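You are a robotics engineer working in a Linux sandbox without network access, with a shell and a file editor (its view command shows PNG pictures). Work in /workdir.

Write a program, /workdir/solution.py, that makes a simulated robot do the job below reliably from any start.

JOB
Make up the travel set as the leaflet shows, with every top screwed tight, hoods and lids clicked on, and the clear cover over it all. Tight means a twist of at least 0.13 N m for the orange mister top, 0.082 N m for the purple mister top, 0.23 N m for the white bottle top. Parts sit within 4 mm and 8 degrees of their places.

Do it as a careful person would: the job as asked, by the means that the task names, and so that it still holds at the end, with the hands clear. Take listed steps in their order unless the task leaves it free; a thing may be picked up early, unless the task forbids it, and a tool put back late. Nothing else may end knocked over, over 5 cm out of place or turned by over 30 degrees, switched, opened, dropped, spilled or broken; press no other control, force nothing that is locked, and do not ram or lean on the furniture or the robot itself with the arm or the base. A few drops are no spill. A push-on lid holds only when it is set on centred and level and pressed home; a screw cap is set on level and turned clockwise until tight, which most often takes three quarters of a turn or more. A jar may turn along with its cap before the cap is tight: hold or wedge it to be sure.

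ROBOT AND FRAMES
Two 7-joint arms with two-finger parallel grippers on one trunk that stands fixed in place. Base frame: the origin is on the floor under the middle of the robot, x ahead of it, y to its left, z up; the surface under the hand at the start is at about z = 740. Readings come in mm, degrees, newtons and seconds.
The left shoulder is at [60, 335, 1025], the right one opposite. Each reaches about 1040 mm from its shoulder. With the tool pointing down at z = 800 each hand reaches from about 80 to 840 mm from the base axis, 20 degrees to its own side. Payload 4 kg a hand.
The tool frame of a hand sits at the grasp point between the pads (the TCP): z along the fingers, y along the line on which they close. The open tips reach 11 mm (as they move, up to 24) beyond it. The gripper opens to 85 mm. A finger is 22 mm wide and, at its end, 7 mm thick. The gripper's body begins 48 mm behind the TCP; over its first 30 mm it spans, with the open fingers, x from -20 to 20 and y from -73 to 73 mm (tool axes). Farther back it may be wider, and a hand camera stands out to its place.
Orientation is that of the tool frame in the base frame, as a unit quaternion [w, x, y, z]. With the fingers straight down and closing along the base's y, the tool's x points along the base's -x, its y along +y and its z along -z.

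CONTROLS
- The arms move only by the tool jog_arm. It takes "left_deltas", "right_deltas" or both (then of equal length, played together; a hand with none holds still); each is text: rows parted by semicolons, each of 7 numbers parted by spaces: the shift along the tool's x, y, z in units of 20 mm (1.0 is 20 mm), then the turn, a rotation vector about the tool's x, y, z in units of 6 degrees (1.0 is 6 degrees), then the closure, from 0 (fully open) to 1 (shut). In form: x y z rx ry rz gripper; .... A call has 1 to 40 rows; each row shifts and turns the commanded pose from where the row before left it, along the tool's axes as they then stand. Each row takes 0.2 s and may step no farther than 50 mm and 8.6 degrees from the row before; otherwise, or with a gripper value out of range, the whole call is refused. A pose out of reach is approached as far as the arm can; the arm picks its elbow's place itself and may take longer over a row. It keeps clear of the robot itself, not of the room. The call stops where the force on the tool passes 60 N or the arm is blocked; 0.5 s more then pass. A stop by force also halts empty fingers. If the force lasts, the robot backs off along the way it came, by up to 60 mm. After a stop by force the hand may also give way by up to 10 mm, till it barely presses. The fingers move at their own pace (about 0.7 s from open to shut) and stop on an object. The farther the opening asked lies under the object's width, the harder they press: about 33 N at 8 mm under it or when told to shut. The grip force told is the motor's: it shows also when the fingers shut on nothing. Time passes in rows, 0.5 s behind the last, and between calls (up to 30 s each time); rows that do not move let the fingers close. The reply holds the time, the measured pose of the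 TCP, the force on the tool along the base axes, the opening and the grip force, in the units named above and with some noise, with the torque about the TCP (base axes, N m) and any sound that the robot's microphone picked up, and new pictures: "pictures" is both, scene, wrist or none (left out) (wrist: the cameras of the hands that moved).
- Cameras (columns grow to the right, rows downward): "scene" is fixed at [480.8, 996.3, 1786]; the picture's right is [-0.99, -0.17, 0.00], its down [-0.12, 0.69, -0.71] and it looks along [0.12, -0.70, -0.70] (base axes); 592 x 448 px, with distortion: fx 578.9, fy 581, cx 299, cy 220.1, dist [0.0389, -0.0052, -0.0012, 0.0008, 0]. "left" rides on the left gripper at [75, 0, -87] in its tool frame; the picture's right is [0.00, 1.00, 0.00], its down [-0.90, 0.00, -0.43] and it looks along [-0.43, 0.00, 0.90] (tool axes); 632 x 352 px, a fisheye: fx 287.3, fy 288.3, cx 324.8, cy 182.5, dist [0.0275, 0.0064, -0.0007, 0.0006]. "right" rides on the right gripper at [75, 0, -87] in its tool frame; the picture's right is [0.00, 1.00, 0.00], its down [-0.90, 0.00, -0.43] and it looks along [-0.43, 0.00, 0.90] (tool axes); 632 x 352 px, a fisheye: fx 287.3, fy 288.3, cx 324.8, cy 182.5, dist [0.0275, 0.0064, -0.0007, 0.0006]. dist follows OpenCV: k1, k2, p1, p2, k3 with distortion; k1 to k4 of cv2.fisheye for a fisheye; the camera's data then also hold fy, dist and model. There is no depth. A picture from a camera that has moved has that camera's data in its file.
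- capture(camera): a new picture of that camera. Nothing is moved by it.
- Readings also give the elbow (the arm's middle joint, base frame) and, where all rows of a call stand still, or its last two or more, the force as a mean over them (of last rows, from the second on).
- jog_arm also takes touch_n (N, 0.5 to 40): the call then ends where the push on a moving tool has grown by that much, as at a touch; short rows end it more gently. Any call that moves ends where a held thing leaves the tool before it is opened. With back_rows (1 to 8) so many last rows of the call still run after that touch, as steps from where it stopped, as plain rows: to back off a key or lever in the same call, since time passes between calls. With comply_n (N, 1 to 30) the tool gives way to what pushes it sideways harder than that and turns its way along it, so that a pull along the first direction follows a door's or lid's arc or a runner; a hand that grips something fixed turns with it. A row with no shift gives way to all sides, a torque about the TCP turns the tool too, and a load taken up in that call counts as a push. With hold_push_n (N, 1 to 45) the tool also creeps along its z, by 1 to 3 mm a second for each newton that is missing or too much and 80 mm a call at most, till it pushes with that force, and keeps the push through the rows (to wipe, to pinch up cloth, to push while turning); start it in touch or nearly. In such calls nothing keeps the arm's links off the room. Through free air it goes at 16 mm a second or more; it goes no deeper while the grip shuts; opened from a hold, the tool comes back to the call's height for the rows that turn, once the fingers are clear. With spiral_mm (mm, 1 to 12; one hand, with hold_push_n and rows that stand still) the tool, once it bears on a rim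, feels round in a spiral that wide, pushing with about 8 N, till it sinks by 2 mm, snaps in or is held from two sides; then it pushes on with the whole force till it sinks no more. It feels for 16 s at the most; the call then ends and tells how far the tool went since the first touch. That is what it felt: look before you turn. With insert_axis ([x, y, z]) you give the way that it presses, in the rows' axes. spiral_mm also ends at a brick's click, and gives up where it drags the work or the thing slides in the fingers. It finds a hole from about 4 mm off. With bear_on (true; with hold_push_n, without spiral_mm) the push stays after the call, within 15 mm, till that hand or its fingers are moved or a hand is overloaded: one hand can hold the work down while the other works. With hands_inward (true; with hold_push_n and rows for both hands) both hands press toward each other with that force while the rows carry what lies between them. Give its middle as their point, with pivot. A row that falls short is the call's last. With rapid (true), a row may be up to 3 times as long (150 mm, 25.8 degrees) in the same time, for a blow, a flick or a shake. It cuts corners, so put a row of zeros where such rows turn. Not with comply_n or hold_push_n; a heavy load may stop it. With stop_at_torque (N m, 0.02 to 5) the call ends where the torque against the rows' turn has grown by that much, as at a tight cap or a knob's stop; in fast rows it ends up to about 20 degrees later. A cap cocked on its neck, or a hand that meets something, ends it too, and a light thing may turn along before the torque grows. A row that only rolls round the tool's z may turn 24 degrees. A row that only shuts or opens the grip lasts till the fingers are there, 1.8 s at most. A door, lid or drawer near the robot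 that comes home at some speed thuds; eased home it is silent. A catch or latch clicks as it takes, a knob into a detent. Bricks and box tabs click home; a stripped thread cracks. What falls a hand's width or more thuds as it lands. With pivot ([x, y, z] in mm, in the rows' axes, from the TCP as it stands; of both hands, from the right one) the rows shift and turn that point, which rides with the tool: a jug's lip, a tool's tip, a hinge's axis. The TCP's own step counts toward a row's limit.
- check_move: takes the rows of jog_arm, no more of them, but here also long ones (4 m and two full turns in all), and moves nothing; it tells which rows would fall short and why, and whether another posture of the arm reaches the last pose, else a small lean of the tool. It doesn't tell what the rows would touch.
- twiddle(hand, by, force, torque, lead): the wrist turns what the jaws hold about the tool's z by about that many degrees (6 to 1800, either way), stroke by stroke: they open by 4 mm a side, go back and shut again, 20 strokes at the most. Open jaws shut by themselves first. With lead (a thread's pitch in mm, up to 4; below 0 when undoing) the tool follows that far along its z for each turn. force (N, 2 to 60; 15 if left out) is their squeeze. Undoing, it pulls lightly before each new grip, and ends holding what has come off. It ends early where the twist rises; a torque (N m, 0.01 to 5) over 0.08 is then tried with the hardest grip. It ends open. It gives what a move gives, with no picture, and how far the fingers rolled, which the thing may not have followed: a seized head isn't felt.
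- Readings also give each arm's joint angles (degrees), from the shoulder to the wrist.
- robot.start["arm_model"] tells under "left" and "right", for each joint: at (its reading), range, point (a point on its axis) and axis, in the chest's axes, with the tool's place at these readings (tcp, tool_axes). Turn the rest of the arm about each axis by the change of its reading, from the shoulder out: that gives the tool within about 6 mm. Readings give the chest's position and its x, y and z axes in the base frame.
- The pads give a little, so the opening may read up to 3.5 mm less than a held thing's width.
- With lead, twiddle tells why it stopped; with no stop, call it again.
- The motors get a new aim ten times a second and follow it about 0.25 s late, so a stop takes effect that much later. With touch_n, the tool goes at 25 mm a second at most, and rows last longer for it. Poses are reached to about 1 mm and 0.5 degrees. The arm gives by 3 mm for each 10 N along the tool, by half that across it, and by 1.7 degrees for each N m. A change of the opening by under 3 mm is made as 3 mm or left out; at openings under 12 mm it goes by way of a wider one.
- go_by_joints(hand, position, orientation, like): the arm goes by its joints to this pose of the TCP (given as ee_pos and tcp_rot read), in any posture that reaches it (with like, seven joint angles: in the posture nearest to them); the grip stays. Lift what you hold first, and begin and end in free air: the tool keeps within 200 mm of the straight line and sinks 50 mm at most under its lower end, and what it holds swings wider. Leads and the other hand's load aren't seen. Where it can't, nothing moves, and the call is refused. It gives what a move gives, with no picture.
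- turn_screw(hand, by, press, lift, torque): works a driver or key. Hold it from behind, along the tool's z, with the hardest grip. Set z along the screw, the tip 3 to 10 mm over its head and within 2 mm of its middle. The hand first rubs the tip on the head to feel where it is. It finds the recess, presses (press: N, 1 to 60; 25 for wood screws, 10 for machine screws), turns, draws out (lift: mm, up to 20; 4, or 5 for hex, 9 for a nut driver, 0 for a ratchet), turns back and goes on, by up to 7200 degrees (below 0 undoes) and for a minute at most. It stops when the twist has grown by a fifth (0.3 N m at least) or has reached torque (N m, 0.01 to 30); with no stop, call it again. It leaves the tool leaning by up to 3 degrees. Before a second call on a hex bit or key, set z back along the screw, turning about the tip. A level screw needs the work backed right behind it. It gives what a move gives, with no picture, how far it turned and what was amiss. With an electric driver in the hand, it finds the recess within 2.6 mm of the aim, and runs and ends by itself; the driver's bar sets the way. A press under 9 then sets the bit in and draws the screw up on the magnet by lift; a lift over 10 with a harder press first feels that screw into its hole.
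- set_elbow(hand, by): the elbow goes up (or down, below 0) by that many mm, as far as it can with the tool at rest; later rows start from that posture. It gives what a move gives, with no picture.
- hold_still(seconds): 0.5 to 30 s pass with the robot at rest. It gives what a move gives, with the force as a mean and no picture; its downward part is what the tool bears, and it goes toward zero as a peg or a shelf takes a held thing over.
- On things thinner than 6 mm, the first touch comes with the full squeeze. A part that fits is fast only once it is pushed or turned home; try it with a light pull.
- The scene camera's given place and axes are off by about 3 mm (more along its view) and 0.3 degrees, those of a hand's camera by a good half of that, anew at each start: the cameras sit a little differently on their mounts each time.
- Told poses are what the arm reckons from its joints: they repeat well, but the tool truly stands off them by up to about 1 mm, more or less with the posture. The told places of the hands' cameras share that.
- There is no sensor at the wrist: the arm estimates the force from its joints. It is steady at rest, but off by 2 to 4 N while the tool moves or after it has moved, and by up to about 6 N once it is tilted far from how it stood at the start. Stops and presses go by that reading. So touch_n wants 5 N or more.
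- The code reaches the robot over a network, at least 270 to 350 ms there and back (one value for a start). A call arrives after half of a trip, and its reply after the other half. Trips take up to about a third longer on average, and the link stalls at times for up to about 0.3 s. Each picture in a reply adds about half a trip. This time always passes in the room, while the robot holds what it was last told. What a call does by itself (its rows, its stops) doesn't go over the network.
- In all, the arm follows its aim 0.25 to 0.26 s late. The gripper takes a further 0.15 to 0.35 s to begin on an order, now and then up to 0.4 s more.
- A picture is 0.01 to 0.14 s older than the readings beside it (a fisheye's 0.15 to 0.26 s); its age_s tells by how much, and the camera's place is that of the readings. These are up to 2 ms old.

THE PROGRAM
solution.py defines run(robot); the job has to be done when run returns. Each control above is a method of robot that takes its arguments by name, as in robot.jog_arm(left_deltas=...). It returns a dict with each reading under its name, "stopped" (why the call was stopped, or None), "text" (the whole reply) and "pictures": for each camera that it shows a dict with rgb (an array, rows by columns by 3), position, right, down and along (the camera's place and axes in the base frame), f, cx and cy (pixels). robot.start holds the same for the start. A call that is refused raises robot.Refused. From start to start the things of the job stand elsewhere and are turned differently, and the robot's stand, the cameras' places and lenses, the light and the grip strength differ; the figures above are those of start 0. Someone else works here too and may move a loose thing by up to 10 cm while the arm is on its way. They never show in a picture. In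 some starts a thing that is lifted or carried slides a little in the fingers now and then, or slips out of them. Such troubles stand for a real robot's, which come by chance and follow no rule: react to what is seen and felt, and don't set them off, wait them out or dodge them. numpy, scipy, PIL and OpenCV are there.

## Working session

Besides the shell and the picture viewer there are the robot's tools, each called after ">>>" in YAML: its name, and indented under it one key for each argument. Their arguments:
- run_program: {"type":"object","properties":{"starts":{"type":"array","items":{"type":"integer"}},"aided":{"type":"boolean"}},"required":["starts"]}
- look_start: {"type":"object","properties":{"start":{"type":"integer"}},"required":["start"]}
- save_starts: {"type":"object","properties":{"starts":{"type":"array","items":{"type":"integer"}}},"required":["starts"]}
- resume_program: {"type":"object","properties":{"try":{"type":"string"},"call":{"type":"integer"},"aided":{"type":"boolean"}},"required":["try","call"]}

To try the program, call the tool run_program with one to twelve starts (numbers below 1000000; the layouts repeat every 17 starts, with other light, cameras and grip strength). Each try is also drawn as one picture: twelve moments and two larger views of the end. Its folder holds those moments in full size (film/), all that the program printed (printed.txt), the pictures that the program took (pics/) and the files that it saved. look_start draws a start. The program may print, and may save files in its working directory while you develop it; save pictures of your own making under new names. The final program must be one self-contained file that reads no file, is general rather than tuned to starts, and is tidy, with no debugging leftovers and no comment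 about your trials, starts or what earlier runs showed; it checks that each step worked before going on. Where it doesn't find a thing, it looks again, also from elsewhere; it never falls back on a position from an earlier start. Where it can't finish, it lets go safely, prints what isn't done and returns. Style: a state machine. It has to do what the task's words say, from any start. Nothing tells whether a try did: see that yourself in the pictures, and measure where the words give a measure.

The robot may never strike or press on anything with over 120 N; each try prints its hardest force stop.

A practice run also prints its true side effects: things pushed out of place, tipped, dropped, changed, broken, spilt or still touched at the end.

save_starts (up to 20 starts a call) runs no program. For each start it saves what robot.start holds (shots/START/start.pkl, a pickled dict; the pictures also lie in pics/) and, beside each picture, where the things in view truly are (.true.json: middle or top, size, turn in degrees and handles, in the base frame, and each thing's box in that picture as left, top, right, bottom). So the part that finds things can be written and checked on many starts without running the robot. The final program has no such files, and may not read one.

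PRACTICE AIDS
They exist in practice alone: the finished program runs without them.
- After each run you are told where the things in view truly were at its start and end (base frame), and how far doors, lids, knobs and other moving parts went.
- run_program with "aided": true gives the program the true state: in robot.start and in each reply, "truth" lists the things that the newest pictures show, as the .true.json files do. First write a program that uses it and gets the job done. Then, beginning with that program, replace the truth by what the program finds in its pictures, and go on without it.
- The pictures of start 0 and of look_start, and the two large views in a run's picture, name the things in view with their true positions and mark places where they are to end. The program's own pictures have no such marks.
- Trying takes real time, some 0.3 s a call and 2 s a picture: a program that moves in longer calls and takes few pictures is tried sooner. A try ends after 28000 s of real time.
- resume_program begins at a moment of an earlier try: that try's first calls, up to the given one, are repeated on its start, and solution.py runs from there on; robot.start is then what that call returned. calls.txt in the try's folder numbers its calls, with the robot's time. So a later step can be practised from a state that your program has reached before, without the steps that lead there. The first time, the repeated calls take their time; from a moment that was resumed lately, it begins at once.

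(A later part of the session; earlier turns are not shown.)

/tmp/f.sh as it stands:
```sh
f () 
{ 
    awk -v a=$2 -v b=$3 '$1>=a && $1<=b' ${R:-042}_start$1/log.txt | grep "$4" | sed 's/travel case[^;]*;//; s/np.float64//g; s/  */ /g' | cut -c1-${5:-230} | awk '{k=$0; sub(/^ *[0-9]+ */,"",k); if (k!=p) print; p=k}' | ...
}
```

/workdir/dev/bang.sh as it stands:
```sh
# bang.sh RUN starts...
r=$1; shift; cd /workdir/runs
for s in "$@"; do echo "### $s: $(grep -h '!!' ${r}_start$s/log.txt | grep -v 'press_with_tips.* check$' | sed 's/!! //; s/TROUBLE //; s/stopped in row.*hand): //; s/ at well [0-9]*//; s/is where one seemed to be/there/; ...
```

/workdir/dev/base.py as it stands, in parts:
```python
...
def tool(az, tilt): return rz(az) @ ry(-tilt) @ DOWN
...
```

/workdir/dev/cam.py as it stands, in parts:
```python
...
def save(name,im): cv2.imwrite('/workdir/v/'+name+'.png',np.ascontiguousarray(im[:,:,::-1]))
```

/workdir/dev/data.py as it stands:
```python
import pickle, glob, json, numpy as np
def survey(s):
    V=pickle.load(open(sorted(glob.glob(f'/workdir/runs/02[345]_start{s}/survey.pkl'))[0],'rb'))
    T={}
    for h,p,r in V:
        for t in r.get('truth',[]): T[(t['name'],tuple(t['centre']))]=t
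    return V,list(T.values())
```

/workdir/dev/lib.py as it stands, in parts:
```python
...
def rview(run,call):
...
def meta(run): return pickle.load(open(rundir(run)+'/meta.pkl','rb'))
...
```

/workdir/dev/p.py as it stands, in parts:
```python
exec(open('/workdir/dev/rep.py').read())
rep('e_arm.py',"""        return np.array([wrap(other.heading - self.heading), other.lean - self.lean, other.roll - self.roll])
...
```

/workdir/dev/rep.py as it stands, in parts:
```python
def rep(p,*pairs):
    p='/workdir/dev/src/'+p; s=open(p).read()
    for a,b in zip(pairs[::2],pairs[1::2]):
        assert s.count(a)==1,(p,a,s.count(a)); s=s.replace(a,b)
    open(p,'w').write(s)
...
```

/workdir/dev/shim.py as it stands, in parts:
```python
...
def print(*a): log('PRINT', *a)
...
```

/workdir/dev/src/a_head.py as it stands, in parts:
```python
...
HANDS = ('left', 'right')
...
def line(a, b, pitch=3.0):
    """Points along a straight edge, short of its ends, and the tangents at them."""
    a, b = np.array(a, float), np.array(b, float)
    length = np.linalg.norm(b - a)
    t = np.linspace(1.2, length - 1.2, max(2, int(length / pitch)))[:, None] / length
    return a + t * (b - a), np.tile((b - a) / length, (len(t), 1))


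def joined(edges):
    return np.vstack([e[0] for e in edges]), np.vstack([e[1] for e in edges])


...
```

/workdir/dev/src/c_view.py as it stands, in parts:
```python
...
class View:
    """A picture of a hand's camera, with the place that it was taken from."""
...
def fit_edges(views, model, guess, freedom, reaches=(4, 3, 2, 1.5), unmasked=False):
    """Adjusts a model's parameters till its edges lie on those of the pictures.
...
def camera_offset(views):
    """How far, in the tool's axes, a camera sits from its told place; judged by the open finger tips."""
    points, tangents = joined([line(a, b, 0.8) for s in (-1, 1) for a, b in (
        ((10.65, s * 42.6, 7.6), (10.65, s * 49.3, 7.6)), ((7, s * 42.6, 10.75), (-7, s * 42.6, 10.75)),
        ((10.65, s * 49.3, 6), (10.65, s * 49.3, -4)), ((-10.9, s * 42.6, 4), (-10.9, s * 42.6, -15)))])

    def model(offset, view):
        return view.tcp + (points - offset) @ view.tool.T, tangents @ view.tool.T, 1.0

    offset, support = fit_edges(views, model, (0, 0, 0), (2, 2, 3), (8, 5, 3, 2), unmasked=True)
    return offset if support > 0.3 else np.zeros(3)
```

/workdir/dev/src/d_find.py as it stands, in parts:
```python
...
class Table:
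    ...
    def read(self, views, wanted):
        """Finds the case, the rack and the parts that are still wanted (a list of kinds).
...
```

View /workdir/v/a.png

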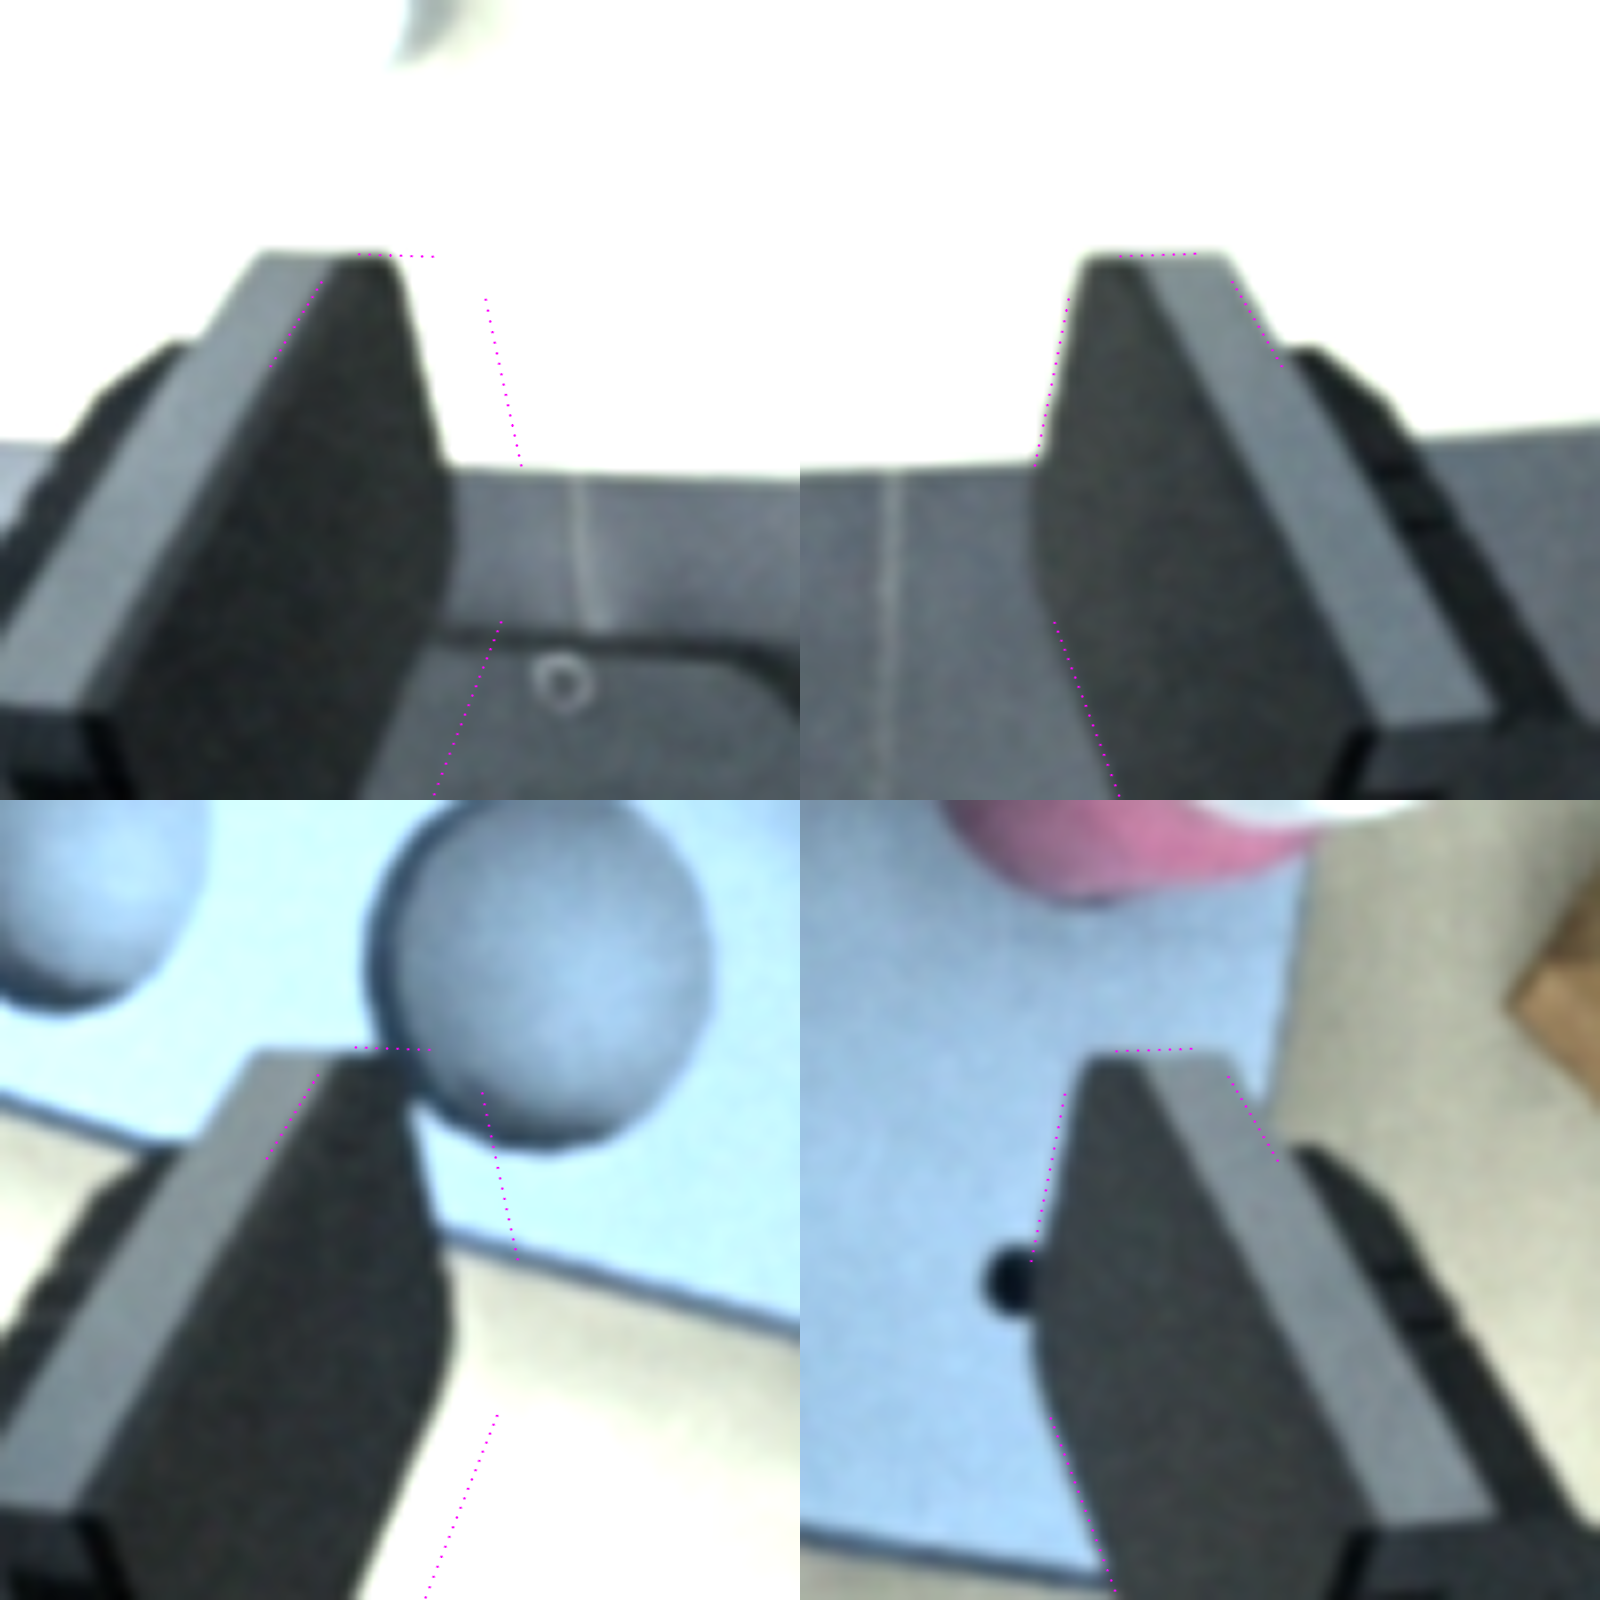

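```bash
cd /workdir; cat > /tmp/a.py <<'E'
exec(open('/workdir/dev/lib.py').read())
import time
along=np.array([-0.43,0,0.9]); down=np.array([-0.9,0,-0.43])
points, tangents = joined([line(a, b, 0.8) for s in (-1, 1) for a, b in (
        ((10.65, s * 42.6, 7.6), (10.65, s * 49.3, 7.6)), ((7, s * 42.6, 10.75), (-7, s * 42.6, 10.75)),
        ((10.65, s * 49.3, 6), (10.65, s * 49.3, -4)), ((-10.9, s * 42.6, 4), (-10.9, s * 42.6, -15)))])
def model(offset, view):
    return view.tcp + (points - offset) @ view.tool.T, tangents @ view.tool.T, 1.0
def cal(V):
    fits=[fit_edges(V, model, g, (3, 3, 4), (5, 3, 2), unmasked=True) for g in itertools.product((-3,0,3),(-4,-2,0,2,4),(-4,0,4))]
    fits.sort(key=lambda f:-f[1]); b=fits[0]; second=max([f[1] for f in fits if np.linalg.norm(f[0]-b[0])>1.5],default=0)
    return b[0],b[1],second,sum(np.linalg.norm(f[0]-b[0])<0.7 for f in fits)
for d in sorted(glob.glob('/workdir/runs/04[12]_start*')):
    R=d.split('/')[-1]+'/'; m=meta(R); out=[]
    for s in HANDS:
        calls=[c for c in sorted(k for k in m if isinstance(k,int)) if m[c][0]==s]
        V=[rview(R,c) for c in calls[:4]]; V=[View(v.picture,v.tcp,v.tool,v.opening) for v in V]
        t=time.time(); o,su,se,n=cal(V); old=m[calls[-1]][5]
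        out.append('%s a%5.1f d%5.1f s%5.1f sup %.2f/%.2f n%2d diff %.1f %s'%(s,o@along,o@down,o[1],su,se,n,np.linalg.norm(o-old),'***' if np.linalg.norm(o-old)>1 else '   '))
    print(R.ljust(13),*out,'%.1fs'%(time.time()-t))
E
python /tmp/a.py
```

```text
041_start0/   left a -2.3 d  1.1 s -0.8 sup 0.91/0.60 n12 diff 0.0     right a -1.6 d  2.5 s -1.1 sup 0.94/0.62 n12 diff 0.0     0.3s
041_start10/  left a  1.1 d  0.0 s  1.5 sup 0.90/0.57 n12 diff 0.0     right a -0.3 d  0.0 s  1.7 sup 0.90/0.54 n15 diff 0.0     0.3s
041_start11/  left a -2.2 d  0.6 s -0.1 sup 0.91/0.58 n11 diff 0.0     right a -0.8 d  1.0 s -0.5 sup 0.84/0.53 n14 diff 0.0     0.3s
041_start12/  left a -2.1 d  2.4 s -2.2 sup 0.90/0.58 n 9 diff 0.0     right a  1.0 d  0.4 s -0.1 sup 0.90/0.57 n17 diff 0.0     0.3s
041_start13/  left a -0.5 d  2.1 s  1.1 sup 0.90/0.53 n12 diff 0.0     right a -3.9 d  1.4 s  1.8 sup 0.94/0.64 n11 diff 0.0     0.3s
041_start14/  left a  3.0 d -0.3 s -1.7 sup 0.93/0.58 n11 diff 0.0     right a  3.6 d  0.2 s -0.7 sup 0.90/0.57 n10 diff 0.0     0.3s
041_start2/   left a -3.5 d  0.7 s -0.5 sup 0.86/0.58 n10 diff 0.0     right a -2.4 d  0.7 s  1.3 sup 0.95/0.62 n14 diff 0.0     0.3s
041_start5/   left a  2.1 d -2.4 s  0.5 sup 0.88/0.57 n13 diff 0.0     right a -3.8 d -1.1 s -0.1 sup 0.92/0.58 n12 diff 0.0     0.3s
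041_start6/   left a -3.7 d  3.2 s -0.5 sup 0.91/0.60 n 7 diff 0.0     right a  0.3 d -0.6 s  0.0 sup 0.93/0.55 n16 diff 0.0     0.3s
041_start7/   left a  0.3 d  1.2 s  1.3 sup 0.91/0.57 n12 diff 0.0     right a -2.0 d -0.1 s  0.9 sup 0.93/0.56 n18 diff 0.0     0.3s
041_start8/   left a -0.8 d  0.0 s  1.1 sup 0.89/0.57 n14 diff 0.0     right a -1.2 d -2.6 s  0.3 sup 0.90/0.52 n13 diff 0.0     0.3s
041_start9/   left a -0.8 d  0.2 s  1.5 sup 0.89/0.57 n15 diff 0.0     right a  3.2 d  1.4 s  0.7 sup 0.84/0.50 n11 diff 0.0     0.3s
042_start1/   left a -1.3 d -0.2 s  0.1 sup 0.86/0.53 n17 diff 0.0     right a -1.3 d -0.3 s  0.9 sup 0.93/0.60 n13 diff 0.0     0.3s
042_start15/  left a -3.8 d  1.7 s  2.2 sup 0.86/0.56 n11 diff 0.0     right a -1.2 d  0.4 s -1.4 sup 0.89/0.54 n12 diff 0.0     0.3s
042_start16/  left a -2.3 d -1.2 s  0.4 sup 0.91/0.59 n14 diff 0.0     right a -3.1 d  0.6 s -1.6 sup 0.92/0.60 n10 diff 0.0     0.3s
042_start17/  left a -0.4 d -1.1 s -1.2 sup 0.79/0.52 n18 diff 0.0     right a -3.6 d  2.5 s  1.3 sup 0.93/0.59 n 8 diff 0.0     0.3s
042_start19/  left a -2.5 d  0.8 s -0.0 sup 0.89/0.59 n11 diff 0.0     right a  2.2 d  2.2 s  2.9 sup 0.89/0.53 n 8 diff 7.0 *** 0.3s
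042_start20/  left a -0.2 d -0.2 s  0.8 sup 0.90/0.54 n14 diff 0.0     right a -0.2 d  1.4 s  0.1 sup 0.94/0.59 n12 diff 0.0     0.3s
042_start22/  left a  3.4 d  0.6 s  1.2 sup 0.87/0.52 n13 diff 0.0     right a  3.1 d -1.8 s -1.9 sup 0.89/0.50 n15 diff 0.0     0.3s
042_start23/  left a -0.1 d  0.5 s -0.1 sup 0.91/0.57 n17 diff 0.0     right a  1.1 d -3.0 s -0.5 sup 0.89/0.53 n12 diff 0.0     0.3s
042_start24/  left a -0.4 d -0.7 s  0.3 sup 0.87/0.55 n16 diff 0.0     right a -1.9 d  0.7 s -1.2 sup 0.92/0.56 n14 diff 0.0     0.3s
042_start25/  left a -2.3 d -0.9 s  0.9 sup 0.91/0.60 n11 diff 0.0     right a -0.8 d  0.2 s  1.3 sup 0.94/0.60 n12 diff 0.0     0.3s
042_start3/   left a  3.6 d  1.3 s -0.6 sup 0.92/0.59 n 9 diff 0.0     right a  1.4 d -0.8 s -0.1 sup 0.85/0.54 n15 diff 0.0     0.3s
042_start4/   left a  4.2 d  1.6 s -1.6 sup 0.87/0.50 n10 diff 0.0     right a -1.6 d  1.9 s -0.4 sup 0.94/0.59 n12 diff 0.0     0.3s
```

```bash
cd /workdir; cat > /tmp/e.py <<'E'
exec(open('/workdir/dev/rep.py').read())
rep('c_view.py',"""    offset, support = fit_edges(views, model, (0, 0, 0), (2, 2, 3), (8, 5, 3, 2), unmasked=True)
    return offset if support > 0.3 else np.zeros(3)""","""    guesses = itertools.product((-4, 0, 4), range(-6, 7, 2), (-6, -2, 2, 6))
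    offset, support = max((fit_edges(views, model, guess, (3, 3, 4), (5, 3, 2), unmasked=True) for guess in guesses),
                          key=lambda fit: fit[1])
    return offset if support > 0.4 else np.zeros(3)""")
E
cat dev/rep.py; python /tmp/e.py; cd runs; grep -n '== .* funnel' 042_start15/log.txt | head -5; bash ../dev/bang.sh 042 15; grep '== ' 042_start15/log.txt | grep funnel | awk '{printf "%s:%s ", $1,$3}'
```

```text
def rep(p,*pairs):
    p='/workdir/dev/src/'+p; s=open(p).read()
    for a,b in zip(pairs[::2],pairs[1::2]):
        assert s.count(a)==1,(p,a,s.count(a)); s=s.replace(a,b)
    open(p,'w').write(s)
def between(p,a,b,new):
    p='/workdir/dev/src/'+p; s=open(p).read(); i=s.index(a); j=s.index(b,i) if b else len(s)
    open(p,'w').write(s[:i]+new+s[j:])
2191:1458 == choose funnel at well 8
2193:1458 == approach funnel at well 8
2201:1462 == grip funnel at well 8
2205:1465 == aim funnel at well 8
2212:1468 == insert funnel at well 8
### 15: 92 DROP 3 |238 DROP 6 |373 insert the purple mister top does not go in |380 show purple mister top deliver |566 insert the purple mister top does not go in |573 show purple mister top deliver |767 insert the purple mister top does not go in |774 show purple mister top deliver |857 DROP 7 |879 inspect no orange hood there x6 |1011 choose NOROOM orange hood |1011 GIVEUP orange hood |1196 DROP 11 |1403 DROP 15 |1474 insert the funnel does not go in |1474 put_aside funnel deliver |1502 insert the funnel does not go in |1502 put_aside funnel deliver |1578 insert the funnel does not go in |1578 put_aside funnel deliver |1647 insert the funnel does not go in |1647 put_aside funnel deliver |1678 insert the left arm stopped: the arm was blocked; the commanded pose is now the |1678 put_aside funnel deliver |1746 insert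 the funnel does not go in |1746 put_aside funnel deliver |1773 insert the left arm stopped: the arm was blocked; the commanded pose is now the |1773 put_aside funnel deliver |1844 insert the funnel does not go in |1844 GIVEUP funnel |1844 put_aside funnel deliver
1458:choose 1458:approach 1462:grip 1465:aim 1468:insert 1474:recover 1474:put_aside 1474:set_down 1479:choose 1479:inspect 1485:choose 1485:approach 1489:grip 1493:aim 1496:insert 1502:recover 1502:put_aside 1502:set_down 1507:choose 1507:inspect 1513:choose 1513:approach 1517:grip 1520:aim 1523:insert 1578:recover 1578:put_aside 1578:set_down 1583:choose 1583:inspect 1589:choose 1589:approach 1593:grip 1597:aim 1600:insert 1647:recover 1647:put_aside 1647:set_down 1652:choose 1652:inspect 1658:choose 1658:approach 1662:grip 1665:aim 1668:insert 1678:recover 1678:put_aside 1678:set_down 1683:choose 1683:inspect 1689:choose 1689:approach 1693:grip 1696:aim 1699:insert 1746:recover 1746:put_aside 1746:set_down 1751:choose 1751:inspect 1757:choose 1757:approach 1761:grip 1764:aim 1767:insert 1773:recover 1773:put_aside 1773:set_down 1778:choose 1778:inspect 1784:choose 1784:approach 1788:grip 1792:aim 1795:insert 1844:give_up 1844:put_aside 1844:set_down 
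```

```bash
cd /workdir/runs; . /tmp/f.sh; f 15 1458 1545 '.' 190 200 | grep -v 'PRINT\|go_ ' | sed 's/\["stopped in row.*//' | head -95; grep -h '^146[2-8] .*truth' 042_start15/log.txt | cut -c1-200
```

```text
1458 . jog l 3477s [707. 74.8 900.4] h-21.9 l36.8 r-0.1 F [3.6, -0.1, 2.1] o 68.1 0.1 J 
1458 truth orange mister [711, 3] y-157 t180 [758, 782]
1458 case case(736.2,28.2,740.0 y-91.5 ax0.0,0.0) s0.90
1458 fit pot lid(706.4,75.0,779.0 y-91.6 ax0.0,0.0) -> pot lid(706.1,74.8,779.1 y-91.6 ax-0.0,0.0) top [706.13 74.83 790.09] s0.75
1458 == choose funnel at well 8
1458 plan left funnel(544.0,264.0,740.0 y0.0 ax0.0,0.0) take [544. 264. 792.] h-0.3 l25.0 r0.0 leave [704.6 7.1 810. ] h-27.0 l25.0 r0.0 Hold(lean=25, height=52, short=0.0) 
1458 == approach funnel at well 8
1459 . jog l 3479s [706.4 74.4 949.9] h-21.9 l36.8 r-0.1 F [1.2, -0.4, 1.1] o 68.1 0.1 J 
1461 . jog l 3484s [544.6 263.8 950.1] h-0.4 l25.0 r-0.1 F [1.7, 1.5, 1.0] o 23.7 0.1 J 
1461 truth travel funnel [545, 265] y-128 t0 [740, 794]; orange mister [711, 3] y-157 t180 [758, 782]
1462 . jog l 3486s [543.7 263.4 815.9] h-0.4 l25.0 r-0.0 F [2.1, 0.0, 0.8] o 23.7 0.0 J 
1462 truth travel funnel [545, 265] y-128 t0 [740, 794]; orange mister [711, 3] y-157 t180 [758, 782]
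1462 fit funnel(545.5,262.5,740.0 y0.0 ax0.0,0.0) -> funnel(544.4,264.6,740.0 y0.0 ax-0.0,-0.0) top [544.4 264.63 794.02] s0.57
1462 == grip funnel at well 8
1463 . jog l 3488s [543.7 264.3 813.4] h-0.4 l25.0 r-0.0 F [2.2, 1.8, 2.7] o 23.7 0.1 J 
1464 . jog l 3490s [544.1 264.2 791.8] h-0.4 l25.0 r-0.0 F [2.0, 0.4, 2.2] o 23.7 0.1 J {'touch_n': 8} 
1465 . jog l 3491s [543.9 264.4 791.4] h-0.4 l25.0 r-0.0 F [1.7, 0.6, 2.6] o 11.7 26.4 J 
1465 == aim funnel at well 8
1466 . jog l 3493s [543.9 264. 822.1] h-0.4 l25.0 r-0.1 F [3.0, 0.4, 1.3] o 11.7 26.6 J 
1467 . jog l 3497s [650.3 34. 826.9] h-26.9 l25.1 r-0.1 F [2.2, 1.3, 0.5] o 11.7 26.5 J 
1468 . jog l 3498s [650.3 34.3 827.2] h-26.9 l25.1 r-0.1 F [2.2, 1.3, 0.7] o 11.7 26.1 J 
1468 truth travel funnel [652, 34] y-154 t0 [776, 830]; orange mister [711, 3] y-157 t180 [758, 782]
1468 fit funnel(650.9,33.9,775.8 y-26.6 ax-0.1,0.1) -> funnel(651.2,34.1,775.9 y-26.6 ax-0.8,0.3) top [650.42 34.41 829.92] s0.58
1468 case case(736.3,28.4,740.0 y-91.6 ax0.0,0.0) s0.89
1468 == insert funnel at well 8
1469 . jog l 3501s [702.7 6.1 827.7] h-26.9 l23.7 r-0.0 F [0.1, 0.9, 2.1] o 10.9 26.0 J 
1470 . jog l 3503s [705.9 7.8 826.6] h-26.9 l24.3 r-0.0 F [2.6, 1.7, 2.9] o 10.9 26.0 J 
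1471 . jog l 3504s [704.4 7.1 826.8] h-26.9 l24.1 r-0.1 F [1.7, -0.8, -0.3] o 10.9 25.7 J 
1472 . jog l 3505s [704.6 6.7 824.1] h-26.8 l24.3 r0.1 F [1.4, 1.4, 1.5] o 10.9 25.8 J 
1473 . jog l 3508s [705.2 5.8 819.7] h-27.0 l24.5 r-0.1 F [2.2, -1.4, 2.6] o 10.9 25.0 J {'touch_n': 6} 
1474 . jog l 3509s [704.6 7.8 825.7] h-26.9 l24.2 r-0.0 F [2.3, 1.3, 0.7] o 10.9 25.8 J 
1474 !! TROUBLE insert the funnel does not go in
1474 == recover funnel at well 8
1474 == put_aside funnel at well 8
1474 plan left funnel(544.4,264.6,740.0 y0.0 ax0.0,0.0 ?) take [544.4 264.6 792. ] h-0.3 l25.0 r0.0 leave [589.8 9.8 791.3] h-31.5 l24.2 r0.0 VIA funnel(590.0,10.0,740.0 y0.0 ax-0.0,-0.0)
1474 !! put_aside funnel at well 8 deliver
1474 == set_down funnel at well 8
1475 . jog l 3511s [704.7 7.2 832.7] h-26.9 l24.3 r-0.0 F [2.0, -0.3, 1.7] o 10.9 25.9 J 
1476 . jog l 3515s [590.1 9.3 806.1] h-31.7 l24.3 r0.3 F [1.3, 0.9, 0.4] o 10.9 25.2 J 
1477 . jog l 3517s [590.5 9.5 798.2] h-31.7 l24.3 r0.3 F [1.0, 3.5, 0.7] o 10.9 25.8 J {'touch_n': 6} 
1478 . jog l 3519s [590.6 9.5 798.2] h-31.7 l24.3 r0.3 F [1.5, 3.2, 0.1] o 17.9 0.0 J 
1479 . jog l 3520s [589.9 9.7 828. ] h-31.7 l24.3 r0.3 F [1.2, 1.2, -0.1] o 17.9 0.1 J 
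1479 == choose funnel at well 8
1479 == inspect funnel at well 8
1480 . jog l 3522s [590.1 10.1 950.3] h-31.7 l24.3 r0.3 F [3.9, 0.6, 0.5] o 17.9 0.0 J 
1482 . jog l 3530s [528.8 47.3 853.9] h-31.7 l50.2 r-0.1 F [0.4, -0.5, 1.4] o 85.3 0.2 J 
1482 truth travel funnel [565, 21] y-111 t0 [740, 794]; orange mister [718, -6] y-170 t180 [758, 782]
1483 . jog l 3533s [605.9 106.2 854.1] h-31.4 l31.6 r0.1 F [3.7, -0.9, 1.4] o 85.3 0.0 J 
1483 truth travel funnel [565, 21] y-111 t0 [740, 794]; orange mister [718, -6] y-170 t180 [758, 782]
1484 . jog l 3535s [579. 17.1 854.4] h-31.4 l19.1 r0.0 F [3.1, 3.4, 0.8] o 85.3 0.1 J 
1484 truth travel funnel [565, 21] y-111 t0 [740, 794]; orange mister [718, -6] y-170 t180 [758, 782]
1485 . jog l 3538s [512.5 -47.3 853.8] h-31.3 l31.7 r0.1 F [1.8, -0.2, 0.6] o 85.3 0.0 J 
1485 truth travel funnel [565, 21] y-111 t0 [740, 794]; orange mister [718, -6] y-170 t180 [758, 782]
1485 search funnel funnel(565.4,21.4,740.3 y142.4 ax-0.1,0.1) 0.537
1485 fit funnel(565.4,21.4,740.3 y142.4 ax-0.1,0.1) -> funnel(565.4,21.4,740.4 y142.4 ax-0.1,0.1) top [565.27 21.5 794.38] s0.83
1485 inspected choose funnel(565.3,21.5,740.0 y0.0 ax0.0,0.0)
1485 == choose funnel at well 8
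1485 plan left funnel(565.3,21.5,740.0 y0.0 ax0.0,0.0) take [565.3 21.5 792. ] h-31.8 l25.0 r0.0 leave [704.7 7.2 810. ] h-26.9 l25.0 r0.0 Hold(lean=25, height=52, short=0.0) 
1485 == approach funnel at well 8
1486 . jog l 3543s [512.9 -47.9 950.2] h-31.3 l31.4 r0.1 F [1.9, 0.5, 2.4] o 85.3 0.1 J 
1488 . jog l 3547s [565.4 21.7 950.3] h-31.8 l25.0 r0.2 F [0.5, 1.1, 3.9] o 24.4 0.0 J 
1488 truth travel funnel [565, 21] y-111 t0 [740, 794]; orange mister [718, -6] y-170 t180 [758, 782]
1489 . jog l 3549s [564.6 20.3 816.2] h-31.8 l25.0 r0.2 F [1.8, 0.1, 2.1] o 24.4 0.0 J 
1489 truth travel funnel [565, 21] y-111 t0 [740, 794]; orange mister [718, -6] y-170 t180 [758, 782]
1489 fit funnel(563.2,23.4,740.0 y0.0 ax0.0,0.0) -> funnel(565.2,21.6,740.0 y0.0 ax0.0,-0.0) top [565.21 21.57 794. ] s0.61
1489 == grip funnel at well 8
1490 . jog l 3551s [564.5 20.6 813.9] h-31.8 l25.0 r0.2 F [3.6, -0.1, 0.1] o 24.4 0.0 J 
1491 . jog l 3552s [564.9 21.9 814.1] h-31.9 l25.1 r-0.3 F [1.8, -0.1, 1.8] o 24.4 0.1 J 
1492 . jog l 3554s [564.6 21.3 791.8] h-31.9 l25.1 r-0.3 F [2.0, 0.5, 0.5] o 24.4 0.0 J {'touch_n': 8} 
1493 . jog l 3556s [564.6 21.5 791.8] h-31.9 l25.1 r-0.3 F [1.9, 0.8, 0.5] o 11.2 21.8 J 
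1493 == aim funnel at well 8
1494 . jog l 3558s [565.1 21.5 822.2] h-31.8 l25.0 r-0.3 F [1.6, -0.8, -0.4] o 11.2 22.0 J 
1495 . jog l 3560s [651.2 34.9 828. ] h-26.9 l25.3 r-0.1 F [2.3, 0.8, 0.3] o 11.2 21.3 J 
1496 . jog l 3561s [651.1 34.9 828.3] h-26.9 l25.3 r-0.1 F [2.7, 1.1, 0.0] o 11.2 21.5 J 
1496 truth travel funnel [652, 35] y-106 t0 [776, 831]; orange mister [718, -6] y-170 t180 [758, 782]
1496 fit funnel(651.6,34.4,776.4 y5.0 ax-0.2,0.2) -> funnel(651.4,34.7,776.4 y5.0 ax0.4,-0.3) top [651.75 34.4 830.42] s0.79
1496 case case(736.3,28.3,740.0 y-91.5 ax0.0,0.0) s0.89
1496 == insert funnel at well 8
1497 . jog l 3564s [704.7 7.3 832.7] h-27.0 l26.1 r0.2 F [1.2, 1.4, 5.7] o 11.2 21.5 J 
1498 . jog l 3566s [703.9 7.9 831.5] h-27.0 l25.9 r-0.2 F [-1.9, 2.5, 11.0] o 11.2 21.2 J 
1499 . jog l 3567s [703.7 7.6 831.1] h-26.9 l26.0 r-0.2 F [-3.4, 4.1, 13.0] o 11.2 21.3 J 
1500 . jog l 3568s [703.7 8.7 818.7] h-27.0 l25.5 r-0.3 F [1.3, 0.1, 4.1] o 10.9 20.8 J {'touch_n': 6} 
1501 . jog l 3570s [703.9 8.9 818.7] h-26.8 l25.5 r-0.2 F [2.1, 0.2, 4.4] o 10.9 20.9 J {'touch_n': 9} 
1502 . jog l 3571s [703.8 7.9 824.8] h-27.0 l25.5 r-0.2 F [2.6, -0.1, 0.2] o 10.9 21.7 J 
1502 !! TROUBLE insert the funnel does not go in
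1502 == recover funnel at well 8
1502 == put_aside funnel at well 8
1502 plan left funnel(565.2,21.6,740.0 y0.0 ax0.0,0.0 ?) take [565.2 21.6 792. ] h-31.8 l25.0 r0.0 leave [589.3 10.4 791.8] h-31.5 l25.8 r0.0 VIA funnel(590.0,10.0,740.0 y0.0 ax-0.0,-0.0)
1502 !! put_aside funnel at well 8 deliver
1502 == set_down funnel at well 8
1503 . jog l 3574s [703.6 7.8 834.2] h-27.0 l25.5 r-0.3 F [3.0, 0.3, -1.2] o 10.9 21.4 J 
1504 . jog l 3577s [588.8 9.8 805.6] h-31.1 l25.6 r0.4 F [1.9, 1.2, -0.3] o 10.9 21.4 J 
1505 . jog l 3580s [589.8 10. 795. ] h-31.1 l25.9 r0.3 F [3.0, -0.4, 1.4] o 10.9 21.8 J {'touch_n': 6} 
1506 . jog l 3581s [589.9 9.9 794.9] h-31.1 l25.9 r0.3 F [2.9, -0.4, 1.4] o 18.5 0.1 J 
1507 . jog l 3583s [589.6 10.8 825.3] h-31.1 l25.9 r0.3 F [2.1, 0.4, 0.1] o 18.5 0.1 J 
1462     truth travel case [736, 29] y-91 t0 [740, 770]; travel funnel [545, 265] y-128 t0 [740, 794]; orange mister [711, 3] y-157 t180 [758, 782]
1468     truth travel case [736, 29] y-91 t0 [740, 770]; travel funnel [652, 34] y-154 t0 [776, 830]; orange mister [711, 3] y-157 t180 [758, 782]
```

```bash
cd /workdir/runs; . /tmp/f.sh; f 25 1150 1167 '.' 250 200 | grep -v 'PRINT' | sed 's/\["stopped in row.*hand): //' | tail -22; echo; f 24 790 800 '.' 250 200 | grep -v 'PRINT' | sed 's/\["stopped in row.*hand): //' | tail -16;  f 24 812 818 '.' 250 200 | grep -v 'PRINT' | sed 's/\["stopped in row.*hand): //' | tail -10
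```

```text
1157 search pot lid pot lid(643.7,277.1,752.1 y-24.5 t179 az-52) 0.500
1157 fit pot lid(643.7,277.1,752.1 y-24.5 t179 az-52) -> pot lid(643.7,277.1,752.1 y-71.8 t180 az-76) top [643.71 276.96 741.12] s0.72
1157 inspected choose pot lid(643.7,277.0,751.0 y0.0 t180 az-180)
1157 == choose pot lid at well 6
1157 plan left pot lid(643.7,277.0,751.0 y0.0 t180 az-180) take [643.7 277. 757. ] h90.0 l-45.0 r0.0 leave [636.9 266.9 762. ] h45.0 l49.0 r0.0 Hold(lean=135, height=(-6.0), short=(0.0)) VIA pot lid(641.1,271.1,762.4 y45.0 t86 az45)
1157 == approach pot lid at well 6
1158 . jog l 3342s [583.4 165.8 950.2] h-8.2 l31.4 r0.0 F [1.7, 0.6, -0.6] o 85.1 0.2 J 
1159 . go_ l 3346s [644.1 276.9 949.3] h90.0 l5.2 r-0.2 F [-1.0, -0.4, -0.2] o 85.1 0.1 J [ -4 45 -26 60 23 81 -110] 
1160 . jog l 3348s [644.1 277.1 949.5] h90.0 l5.2 r-0.2 F [-0.8, -0.5, -0.1] o 58.2 0.0 J 
1160 truth mister bottle [629, -142] y-99 t90 [733, 780]; green squeeze [691, -159] y-14 t80 [733, 795]
1161 . jog l 3350s [642.8 277.1 773.5] h90.1 l4.7 r0.2 F [-1.1, -0.8, -1.3] o 58.2 0.0 J 
1161 truth mister bottle [629, -142] y-99 t90 [733, 780]; green squeeze [691, -159] y-14 t80 [733, 795]; white bottle [652, -297] y96 t180 [740, 762]
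1161 fit pot lid(643.7,277.0,751.0 y0.0 t180 az-180) -> pot lid(643.8,277.3,751.0 y110.7 t180 az55) top [643.82 277.32 740.03] s0.74
1161 == grip pot lid at well 6
1162 . jog l 3353s [647.2 278.5 784. ] h90.3 l-40.8 r-1.0 F [-0.5, -1.8, 17.2] o 58.2 0.0 J 
1163 . jog l 3354s [648.1 279.2 782.9] h90.5 l-40.3 r-1.5 F [-1.2, -0.2, 30.1] o 58.2 0.1 J 
1164 . jog l 3355s [648.1 279.4 782.5] h90.3 l-40.2 r-1.4 F [-1.3, -3.5, 45.6] o 58.2 0.1 J 
1165 . jog l 3357s [650.4 284.8 781.8] h90.5 l-34.6 r-1.6 F [1.6, 0.2, 3.4] o 58.2 0.1 J ['stops so far: 1, the hardest at 105 N', 'stopped in row 2 (left hand): the force on the tool passed its limit at 105 N (the readings are from after the stop); 
1165 !! TROUBLE grip the left arm stopped: stopped in row 2 (left hand): the force on the tool passed its limit at 105 N (the readings are from after the stop); the commanded pose is now the measured one
1165 == recover pot lid at well 6
1166 . jog l 3358s [648.4 280.7 779.7] h90.4 l-39.3 r-0.6 F [0.1, 1.2, 0.7] o 58.2 0.2 J ['stops so far: 1, the hardest at 105 N']
1167 . jog l 3360s [648.3 282.1 950.1] h90.6 l-4.5 r-0.6 F [-1.1, 0.9, -1.4] o 58.2 0.0 J ['stops so far: 1, the hardest at 105 N']

 794 . jog l 2322s [716. 105.9 900. ] h-11.2 l24.6 r-0.1 F [0.4, 1.1, -0.8] o 50.1 0.0 J 
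 795 . jog l 2325s [715.7 105.5 900.4] h-19.4 l37.3 r-0.4 F [0.9, 0.9, 1.5] o 66.0 0.0 J 
 795 truth green squeeze [662, 116] y-10 t90 [736, 779]; yellow squeez [108, -241] y112 t90 [-1, 37]; cream pot [715, 106] y136 t0 [758, 788]; cream pot [725, 171] y-67 t0 [758, 788]
 795 case case(739.5,55.2,740.0 y-98.5 ax0.0,0.0) s0.92
 795 fit cream pot(715.6,105.3,758.0 y-98.6 ax0.0,0.0) -> cream pot(715.3,106.3,758.0 y-98.6 ax-0.0,-0.3) top [715.31 106.18 788.01] s0.52
 795 == choose pot lid at well 6
 795 plan left pot lid(758.0,280.0,740.0 y0.0 ax0.0,0.0) take [758. 280. 757.] h-4.5 l25.0 r0.0 leave [725.4 170.6 799. ] h-13.9 l25.0 r0.0 Hold(lean=25, height=17, short=0.0) 
 795 == approach pot lid at well 6
 796 . jog l 2327s [716.2 105.7 949.8] h-19.5 l37.2 r-0.4 F [0.0, 0.6, 0.9] o 66.0 0.0 J 
 797 . go_ l 2329s [758.1 280.4 949.4] h-4.6 l25.1 r0.1 F [0.5, -2.0, 1.2] o 66.0 0.1 J [-22 52 -58 69 56 59 -32] 
 798 . jog l 2331s [758. 280. 949.5] h-4.7 l25.1 r0.1 F [0.4, -2.0, 1.1] o 57.9 0.0 J 
 798 truth green squeeze [662, 116] y-10 t90 [736, 779]; yellow squeez [108, -241] y112 t90 [-1, 37]
 799 . jog l 2333s [757.8 280.1 824.2] h-4.6 l25.0 r0.3 F [0.2, 0.5, 2.4] o 57.6 0.1 J ['stops so far: 1, the hardest at 60 N', 'stopped in row 6 (left hand): the force on the tool passed its limit at 60 N (the readings are from after the stop); the 
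 799 !! TROUBLE approach the left arm stopped: stopped in row 6 (left hand): the force on the tool passed its limit at 60 N (the readings are from after the stop); the commanded pose is now the measured one
 799 == recover pot lid at well 6
 800 . jog l 2334s [757.8 279.9 824.4] h-4.7 l25.1 r0.1 F [0.1, 0.6, 2.2] o 57.9 0.0 J ['stops so far: 1, the hardest at 60 N']
 814 == choose pot lid at well 6
 814 plan left pot lid(756.0,278.0,740.0 y0.0 ax0.0,0.0) take [756. 278. 757.] h-4.7 l25.0 r0.0 leave [725.5 170.3 799. ] h-13.9 l25.0 r0.0 Hold(lean=25, height=17, short=0.0) 
 814 == approach pot lid at well 6
 815 . jog l 2378s [729.2 424.8 950.1] h12.2 l24.7 r0.0 F [1.0, 0.8, 0.8] o 85.2 0.1 J ['stops so far: 1, the hardest at 60 N']
 816 . go_ l 2379s [756. 277.7 950.1] h-4.7 l25.1 r0.1 F [0.8, 0.0, 1.1] o 85.2 0.0 J [-21 51 -57 70 55 58 -32] ['stops so far: 1, the hardest at 60 N']
 817 . jog l 2381s [756.4 277.9 950.2] h-4.6 l25.1 r-0.0 F [0.7, 0.2, 1.1] o 58.5 0.1 J ['stops so far: 1, the hardest at 60 N']
 817 truth green squeeze [662, 116] y-10 t90 [736, 779]; yellow squeez [108, -241] y112 t90 [-1, 37]
 818 . jog l 2385s [762.5 278.5 815.8] h-3.7 l25.9 r5.4 F [0.7, -0.2, 1.8] o 57.9 0.1 J ['stops so far: 2, the hardest at 60 N', 'stopped in row 8 (left hand): the arm was blocked (hand on something outside); the commanded pose is now the measured on
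 818 !! TROUBLE approach the left arm stopped: stopped in row 8 (left hand): the arm was blocked (hand on something outside); the commanded pose is now the measured one
 818 == recover pot lid at well 6
```

```bash
cd /workdir; cat > /tmp/a.py <<'E'
exec(open('/workdir/dev/lib.py').read())
ims=[cv2.resize(np.clip(rview(R,c).rgb*1.2,0,255).astype(np.uint8),None,fx=1.3,fy=1.3) for R,c in (('042_start24/',798),('042_start24/',817),('042_start25/',1160),('042_start25/',1161))]
save('a',np.vstack([np.hstack(ims[i:i+2]) for i in (0,2)]))
for R,lo,hi in (('042_start24',0,900),('042_start25',1100,1170)):
  for s in meta(R)['searches']:
    if lo<s[0][-1]<hi and s[-1]:
        print(R,s[0],[(t['name'],t['centre'],t['yaw']) for t in s[-1] if 'cover' in t['name'] or 'lid' in t['name']])
E
python /tmp/a.py | tail -12; cd runs; grep -h world 042_start24/log.txt | sed 's/,740.0//g; s/ ax0.0,0.0//g' | grep -o "^ *[0-9]* \|cover([^)]*)\|pot lid([^)]*)" | tr '\n' ' '; echo;  grep -h world 042_start25/log.txt | sed 's/,740.0//g; s/ ax0.0,0.0//g' | grep -o "^ *[0-9]* \|cover([^)]*)" | tr '\n' ' '
```

```text
042_start24 [351, 352, 353, 354, 358, 359, 360, 361] [('case cover', [790.0, 397.0, 806.0], -1.0)]
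042_start24 [365, 366, 367, 368] [('case cover', [790.0, 397.0, 806.0], -1.0)]
042_start24 [373, 374, 375, 376, 380, 381, 382, 383] [('case cover', [790.0, 397.0, 806.0], -1.0)]
042_start24 [387, 388, 389, 390] [('case cover', [790.0, 397.0, 806.0], -1.0)]
042_start24 [395, 396, 397, 398, 402, 403, 404, 405] [('case cover', [790.0, 397.0, 806.0], -1.0)]
042_start24 [409, 410, 411, 412] [('case cover', [790.0, 397.0, 806.0], -1.0)]
042_start24 [642, 643, 644, 645] [('case cover', [790.0, 397.0, 806.0], -1.0)]
042_start24 [754, 755, 756, 757] [('case cover', [790.0, 397.0, 806.0], -1.0)]
042_start24 [772, 773, 774, 775] [('case cover', [790.0, 397.0, 806.0], -1.0)]
042_start25 [1116, 1117, 1118, 1119] [('case cover', [743.0, 419.0, 806.0], -2.0)]
042_start25 [1136, 1137, 1138, 1139] [('case cover', [743.0, 419.0, 806.0], -2.0)]
042_start25 [1154, 1155, 1156, 1157] [('case cover', [754.0, 441.0, 806.0], -8.0)]
  13  cover(792.0,397.0 y0.0) pot lid(758.0,280.0 y0.0) pot lid(656.0,282.0 y0.0)   52  cover(792.0,397.0 y0.0) pot lid(656.0,282.0 y0.0) pot lid(756.0,278.0 y0.0)  101  cover(792.0,397.0 y0.0) pot lid(756.0,280.0 y0.0) pot lid(656.0,282.0 y0.0)  122  cover(792.0,397.0 y0.0) pot lid(758.0,280.0 y0.0) pot lid(656.0,282.0 y0.0)  143  cover(792.0,397.0 y0.0) pot lid(656.0,280.0 y0.0) pot lid(756.0,278.0 y0.0)  164  cover(792.0,397.0 y0.0) pot lid(758.0,280.0 y0.0) pot lid(656.0,282.0 y0.0)  185  cover(792.0,397.0 y0.0) pot lid(758.0,280.0 y0.0) pot lid(656.0,282.0 y0.0)  206  cover(792.0,397.0 y0.0) pot lid(656.0,280.0 y0.0) pot lid(756.0,278.0 y0.0)  227  cover(792.0,397.0 y0.0) pot lid(758.0,280.0 y0.0) pot lid(656.0,282.0 y0.0)  248  pot lid(758.0,280.0 y0.0) pot lid(656.0,282.0 y0.0)  273  pot lid(656.0,280.0 y0.0) pot lid(756.0,278.0 y0.0)  295  pot lid(758.0,280.0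 y0.0) pot lid(656.0,282.0 y0.0)  317  pot lid(758.0,280.0 y0.0) pot lid(656.0,282.0 y0.0)  339  pot lid(656.0,282.0 y0.0) pot lid(756.0,278.0 y0.0)  361  pot lid(758.0,280.0 y0.0) pot lid(656.0,282.0 y0.0)  383  pot lid(758.0,280.0 y0.0) pot lid(656.0,282.0 y0.0)  405  pot lid(656.0,282.0 y0.0) pot lid(756.0,278.0 y0.0)  427  pot lid(756.0,280.0 y0.0) pot lid(656.0,282.0 y0.0)  751  pot lid(758.0,280.0 y0.0) pot lid(656.0,282.0 y0.0)  814  pot lid(656.0,280.0 y0.0) pot lid(756.0,278.0 y0.0)  833  pot lid(758.0,280.0 y0.0) pot lid(656.0,282.0 y0.0)  913  pot lid(725.4,170.3,779.0 y-98.6) pot lid(715.4,105.1,779.0 y-98.7)  984  pot lid(725.5,170.5,779.0 y-98.6) pot lid(715.6,105.3,779.0 y-98.7) 
  13  cover(744.0,418.0 y0.0)   37  cover(741.0,418.0 y0.0)   88  cover(744.0,418.0 y0.0)  109  cover(744.0,418.0 y0.0)  131  cover(741.0,418.0 y0.0)  153  cover(744.0,418.0 y0.0)  174  cover(744.0,418.0 y0.0)  196  cover(741.0,418.0 y0.0)  218  cover(744.0,418.0 y0.0)  425   457   485   513   541   569   598   626   654   679   798   857   887   916  1113  1180  1206  1320  1382  
```

View /workdir/v/a.png

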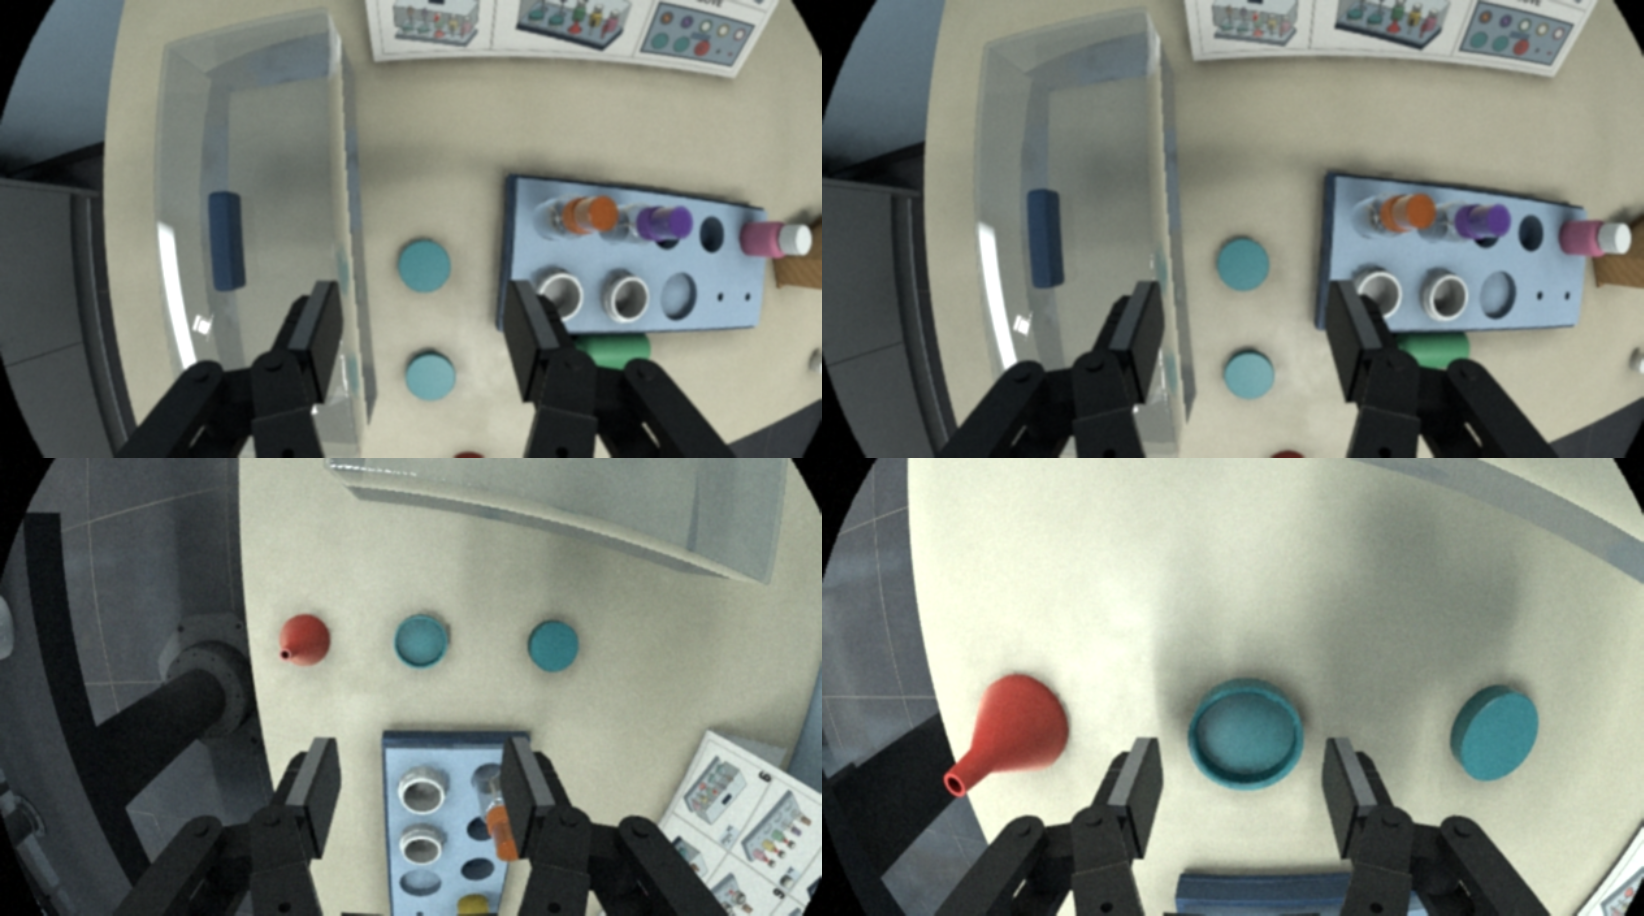

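```bash
cd /workdir/runs; grep -l 'has been moved' */log.txt | tr '\n' ' '; echo; grep -h '!!.*\(has been moved\|not where it was seen\)' 0[23]*/log.txt | cut -c1-100 | sort -k4 | awk '{$1=""; print}' | uniq -c; ls 042_start19; ls -d */ | cut -c1-3 | uniq -c | tr '\n' ' '
```

```text
036_start1/log.txt 036_start2/log.txt 036_start3/log.txt 036_start4/log.txt 042_start19/log.txt 042_start24/log.txt 042_start25/log.txt 
      6  !! TROUBLE approach something has been moved
      1  !! TROUBLE approach the funnel is not where it was seen
      1  !! TROUBLE approach the pot lid is not where it was seen
     11  !! TROUBLE approach the white bottle top is not where it was seen
      1  !! skip white bottle top at well 4 the white bottle top is not where it was seen
      2  !! skip white bottle top at well 5 the white bottle top is not where it was seen
calls.txt
film
film.png
log.txt
meta.pkl
pics
printed.txt
solution.py
      1 002       1 003       1 004       1 005       1 006       1 007       1 008       1 009       1 010       1 011       1 012       1 013       1 014       1 015       1 016       1 017       1 018       1 019       1 020       1 021       1 022       1 023       8 024       8 025       1 026       1 027       1 028       1 029       1 030       1 031       1 032       1 033       1 034       1 035       4 036       4 037      12 038      12 039       6 040      12 041      12 042 
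```

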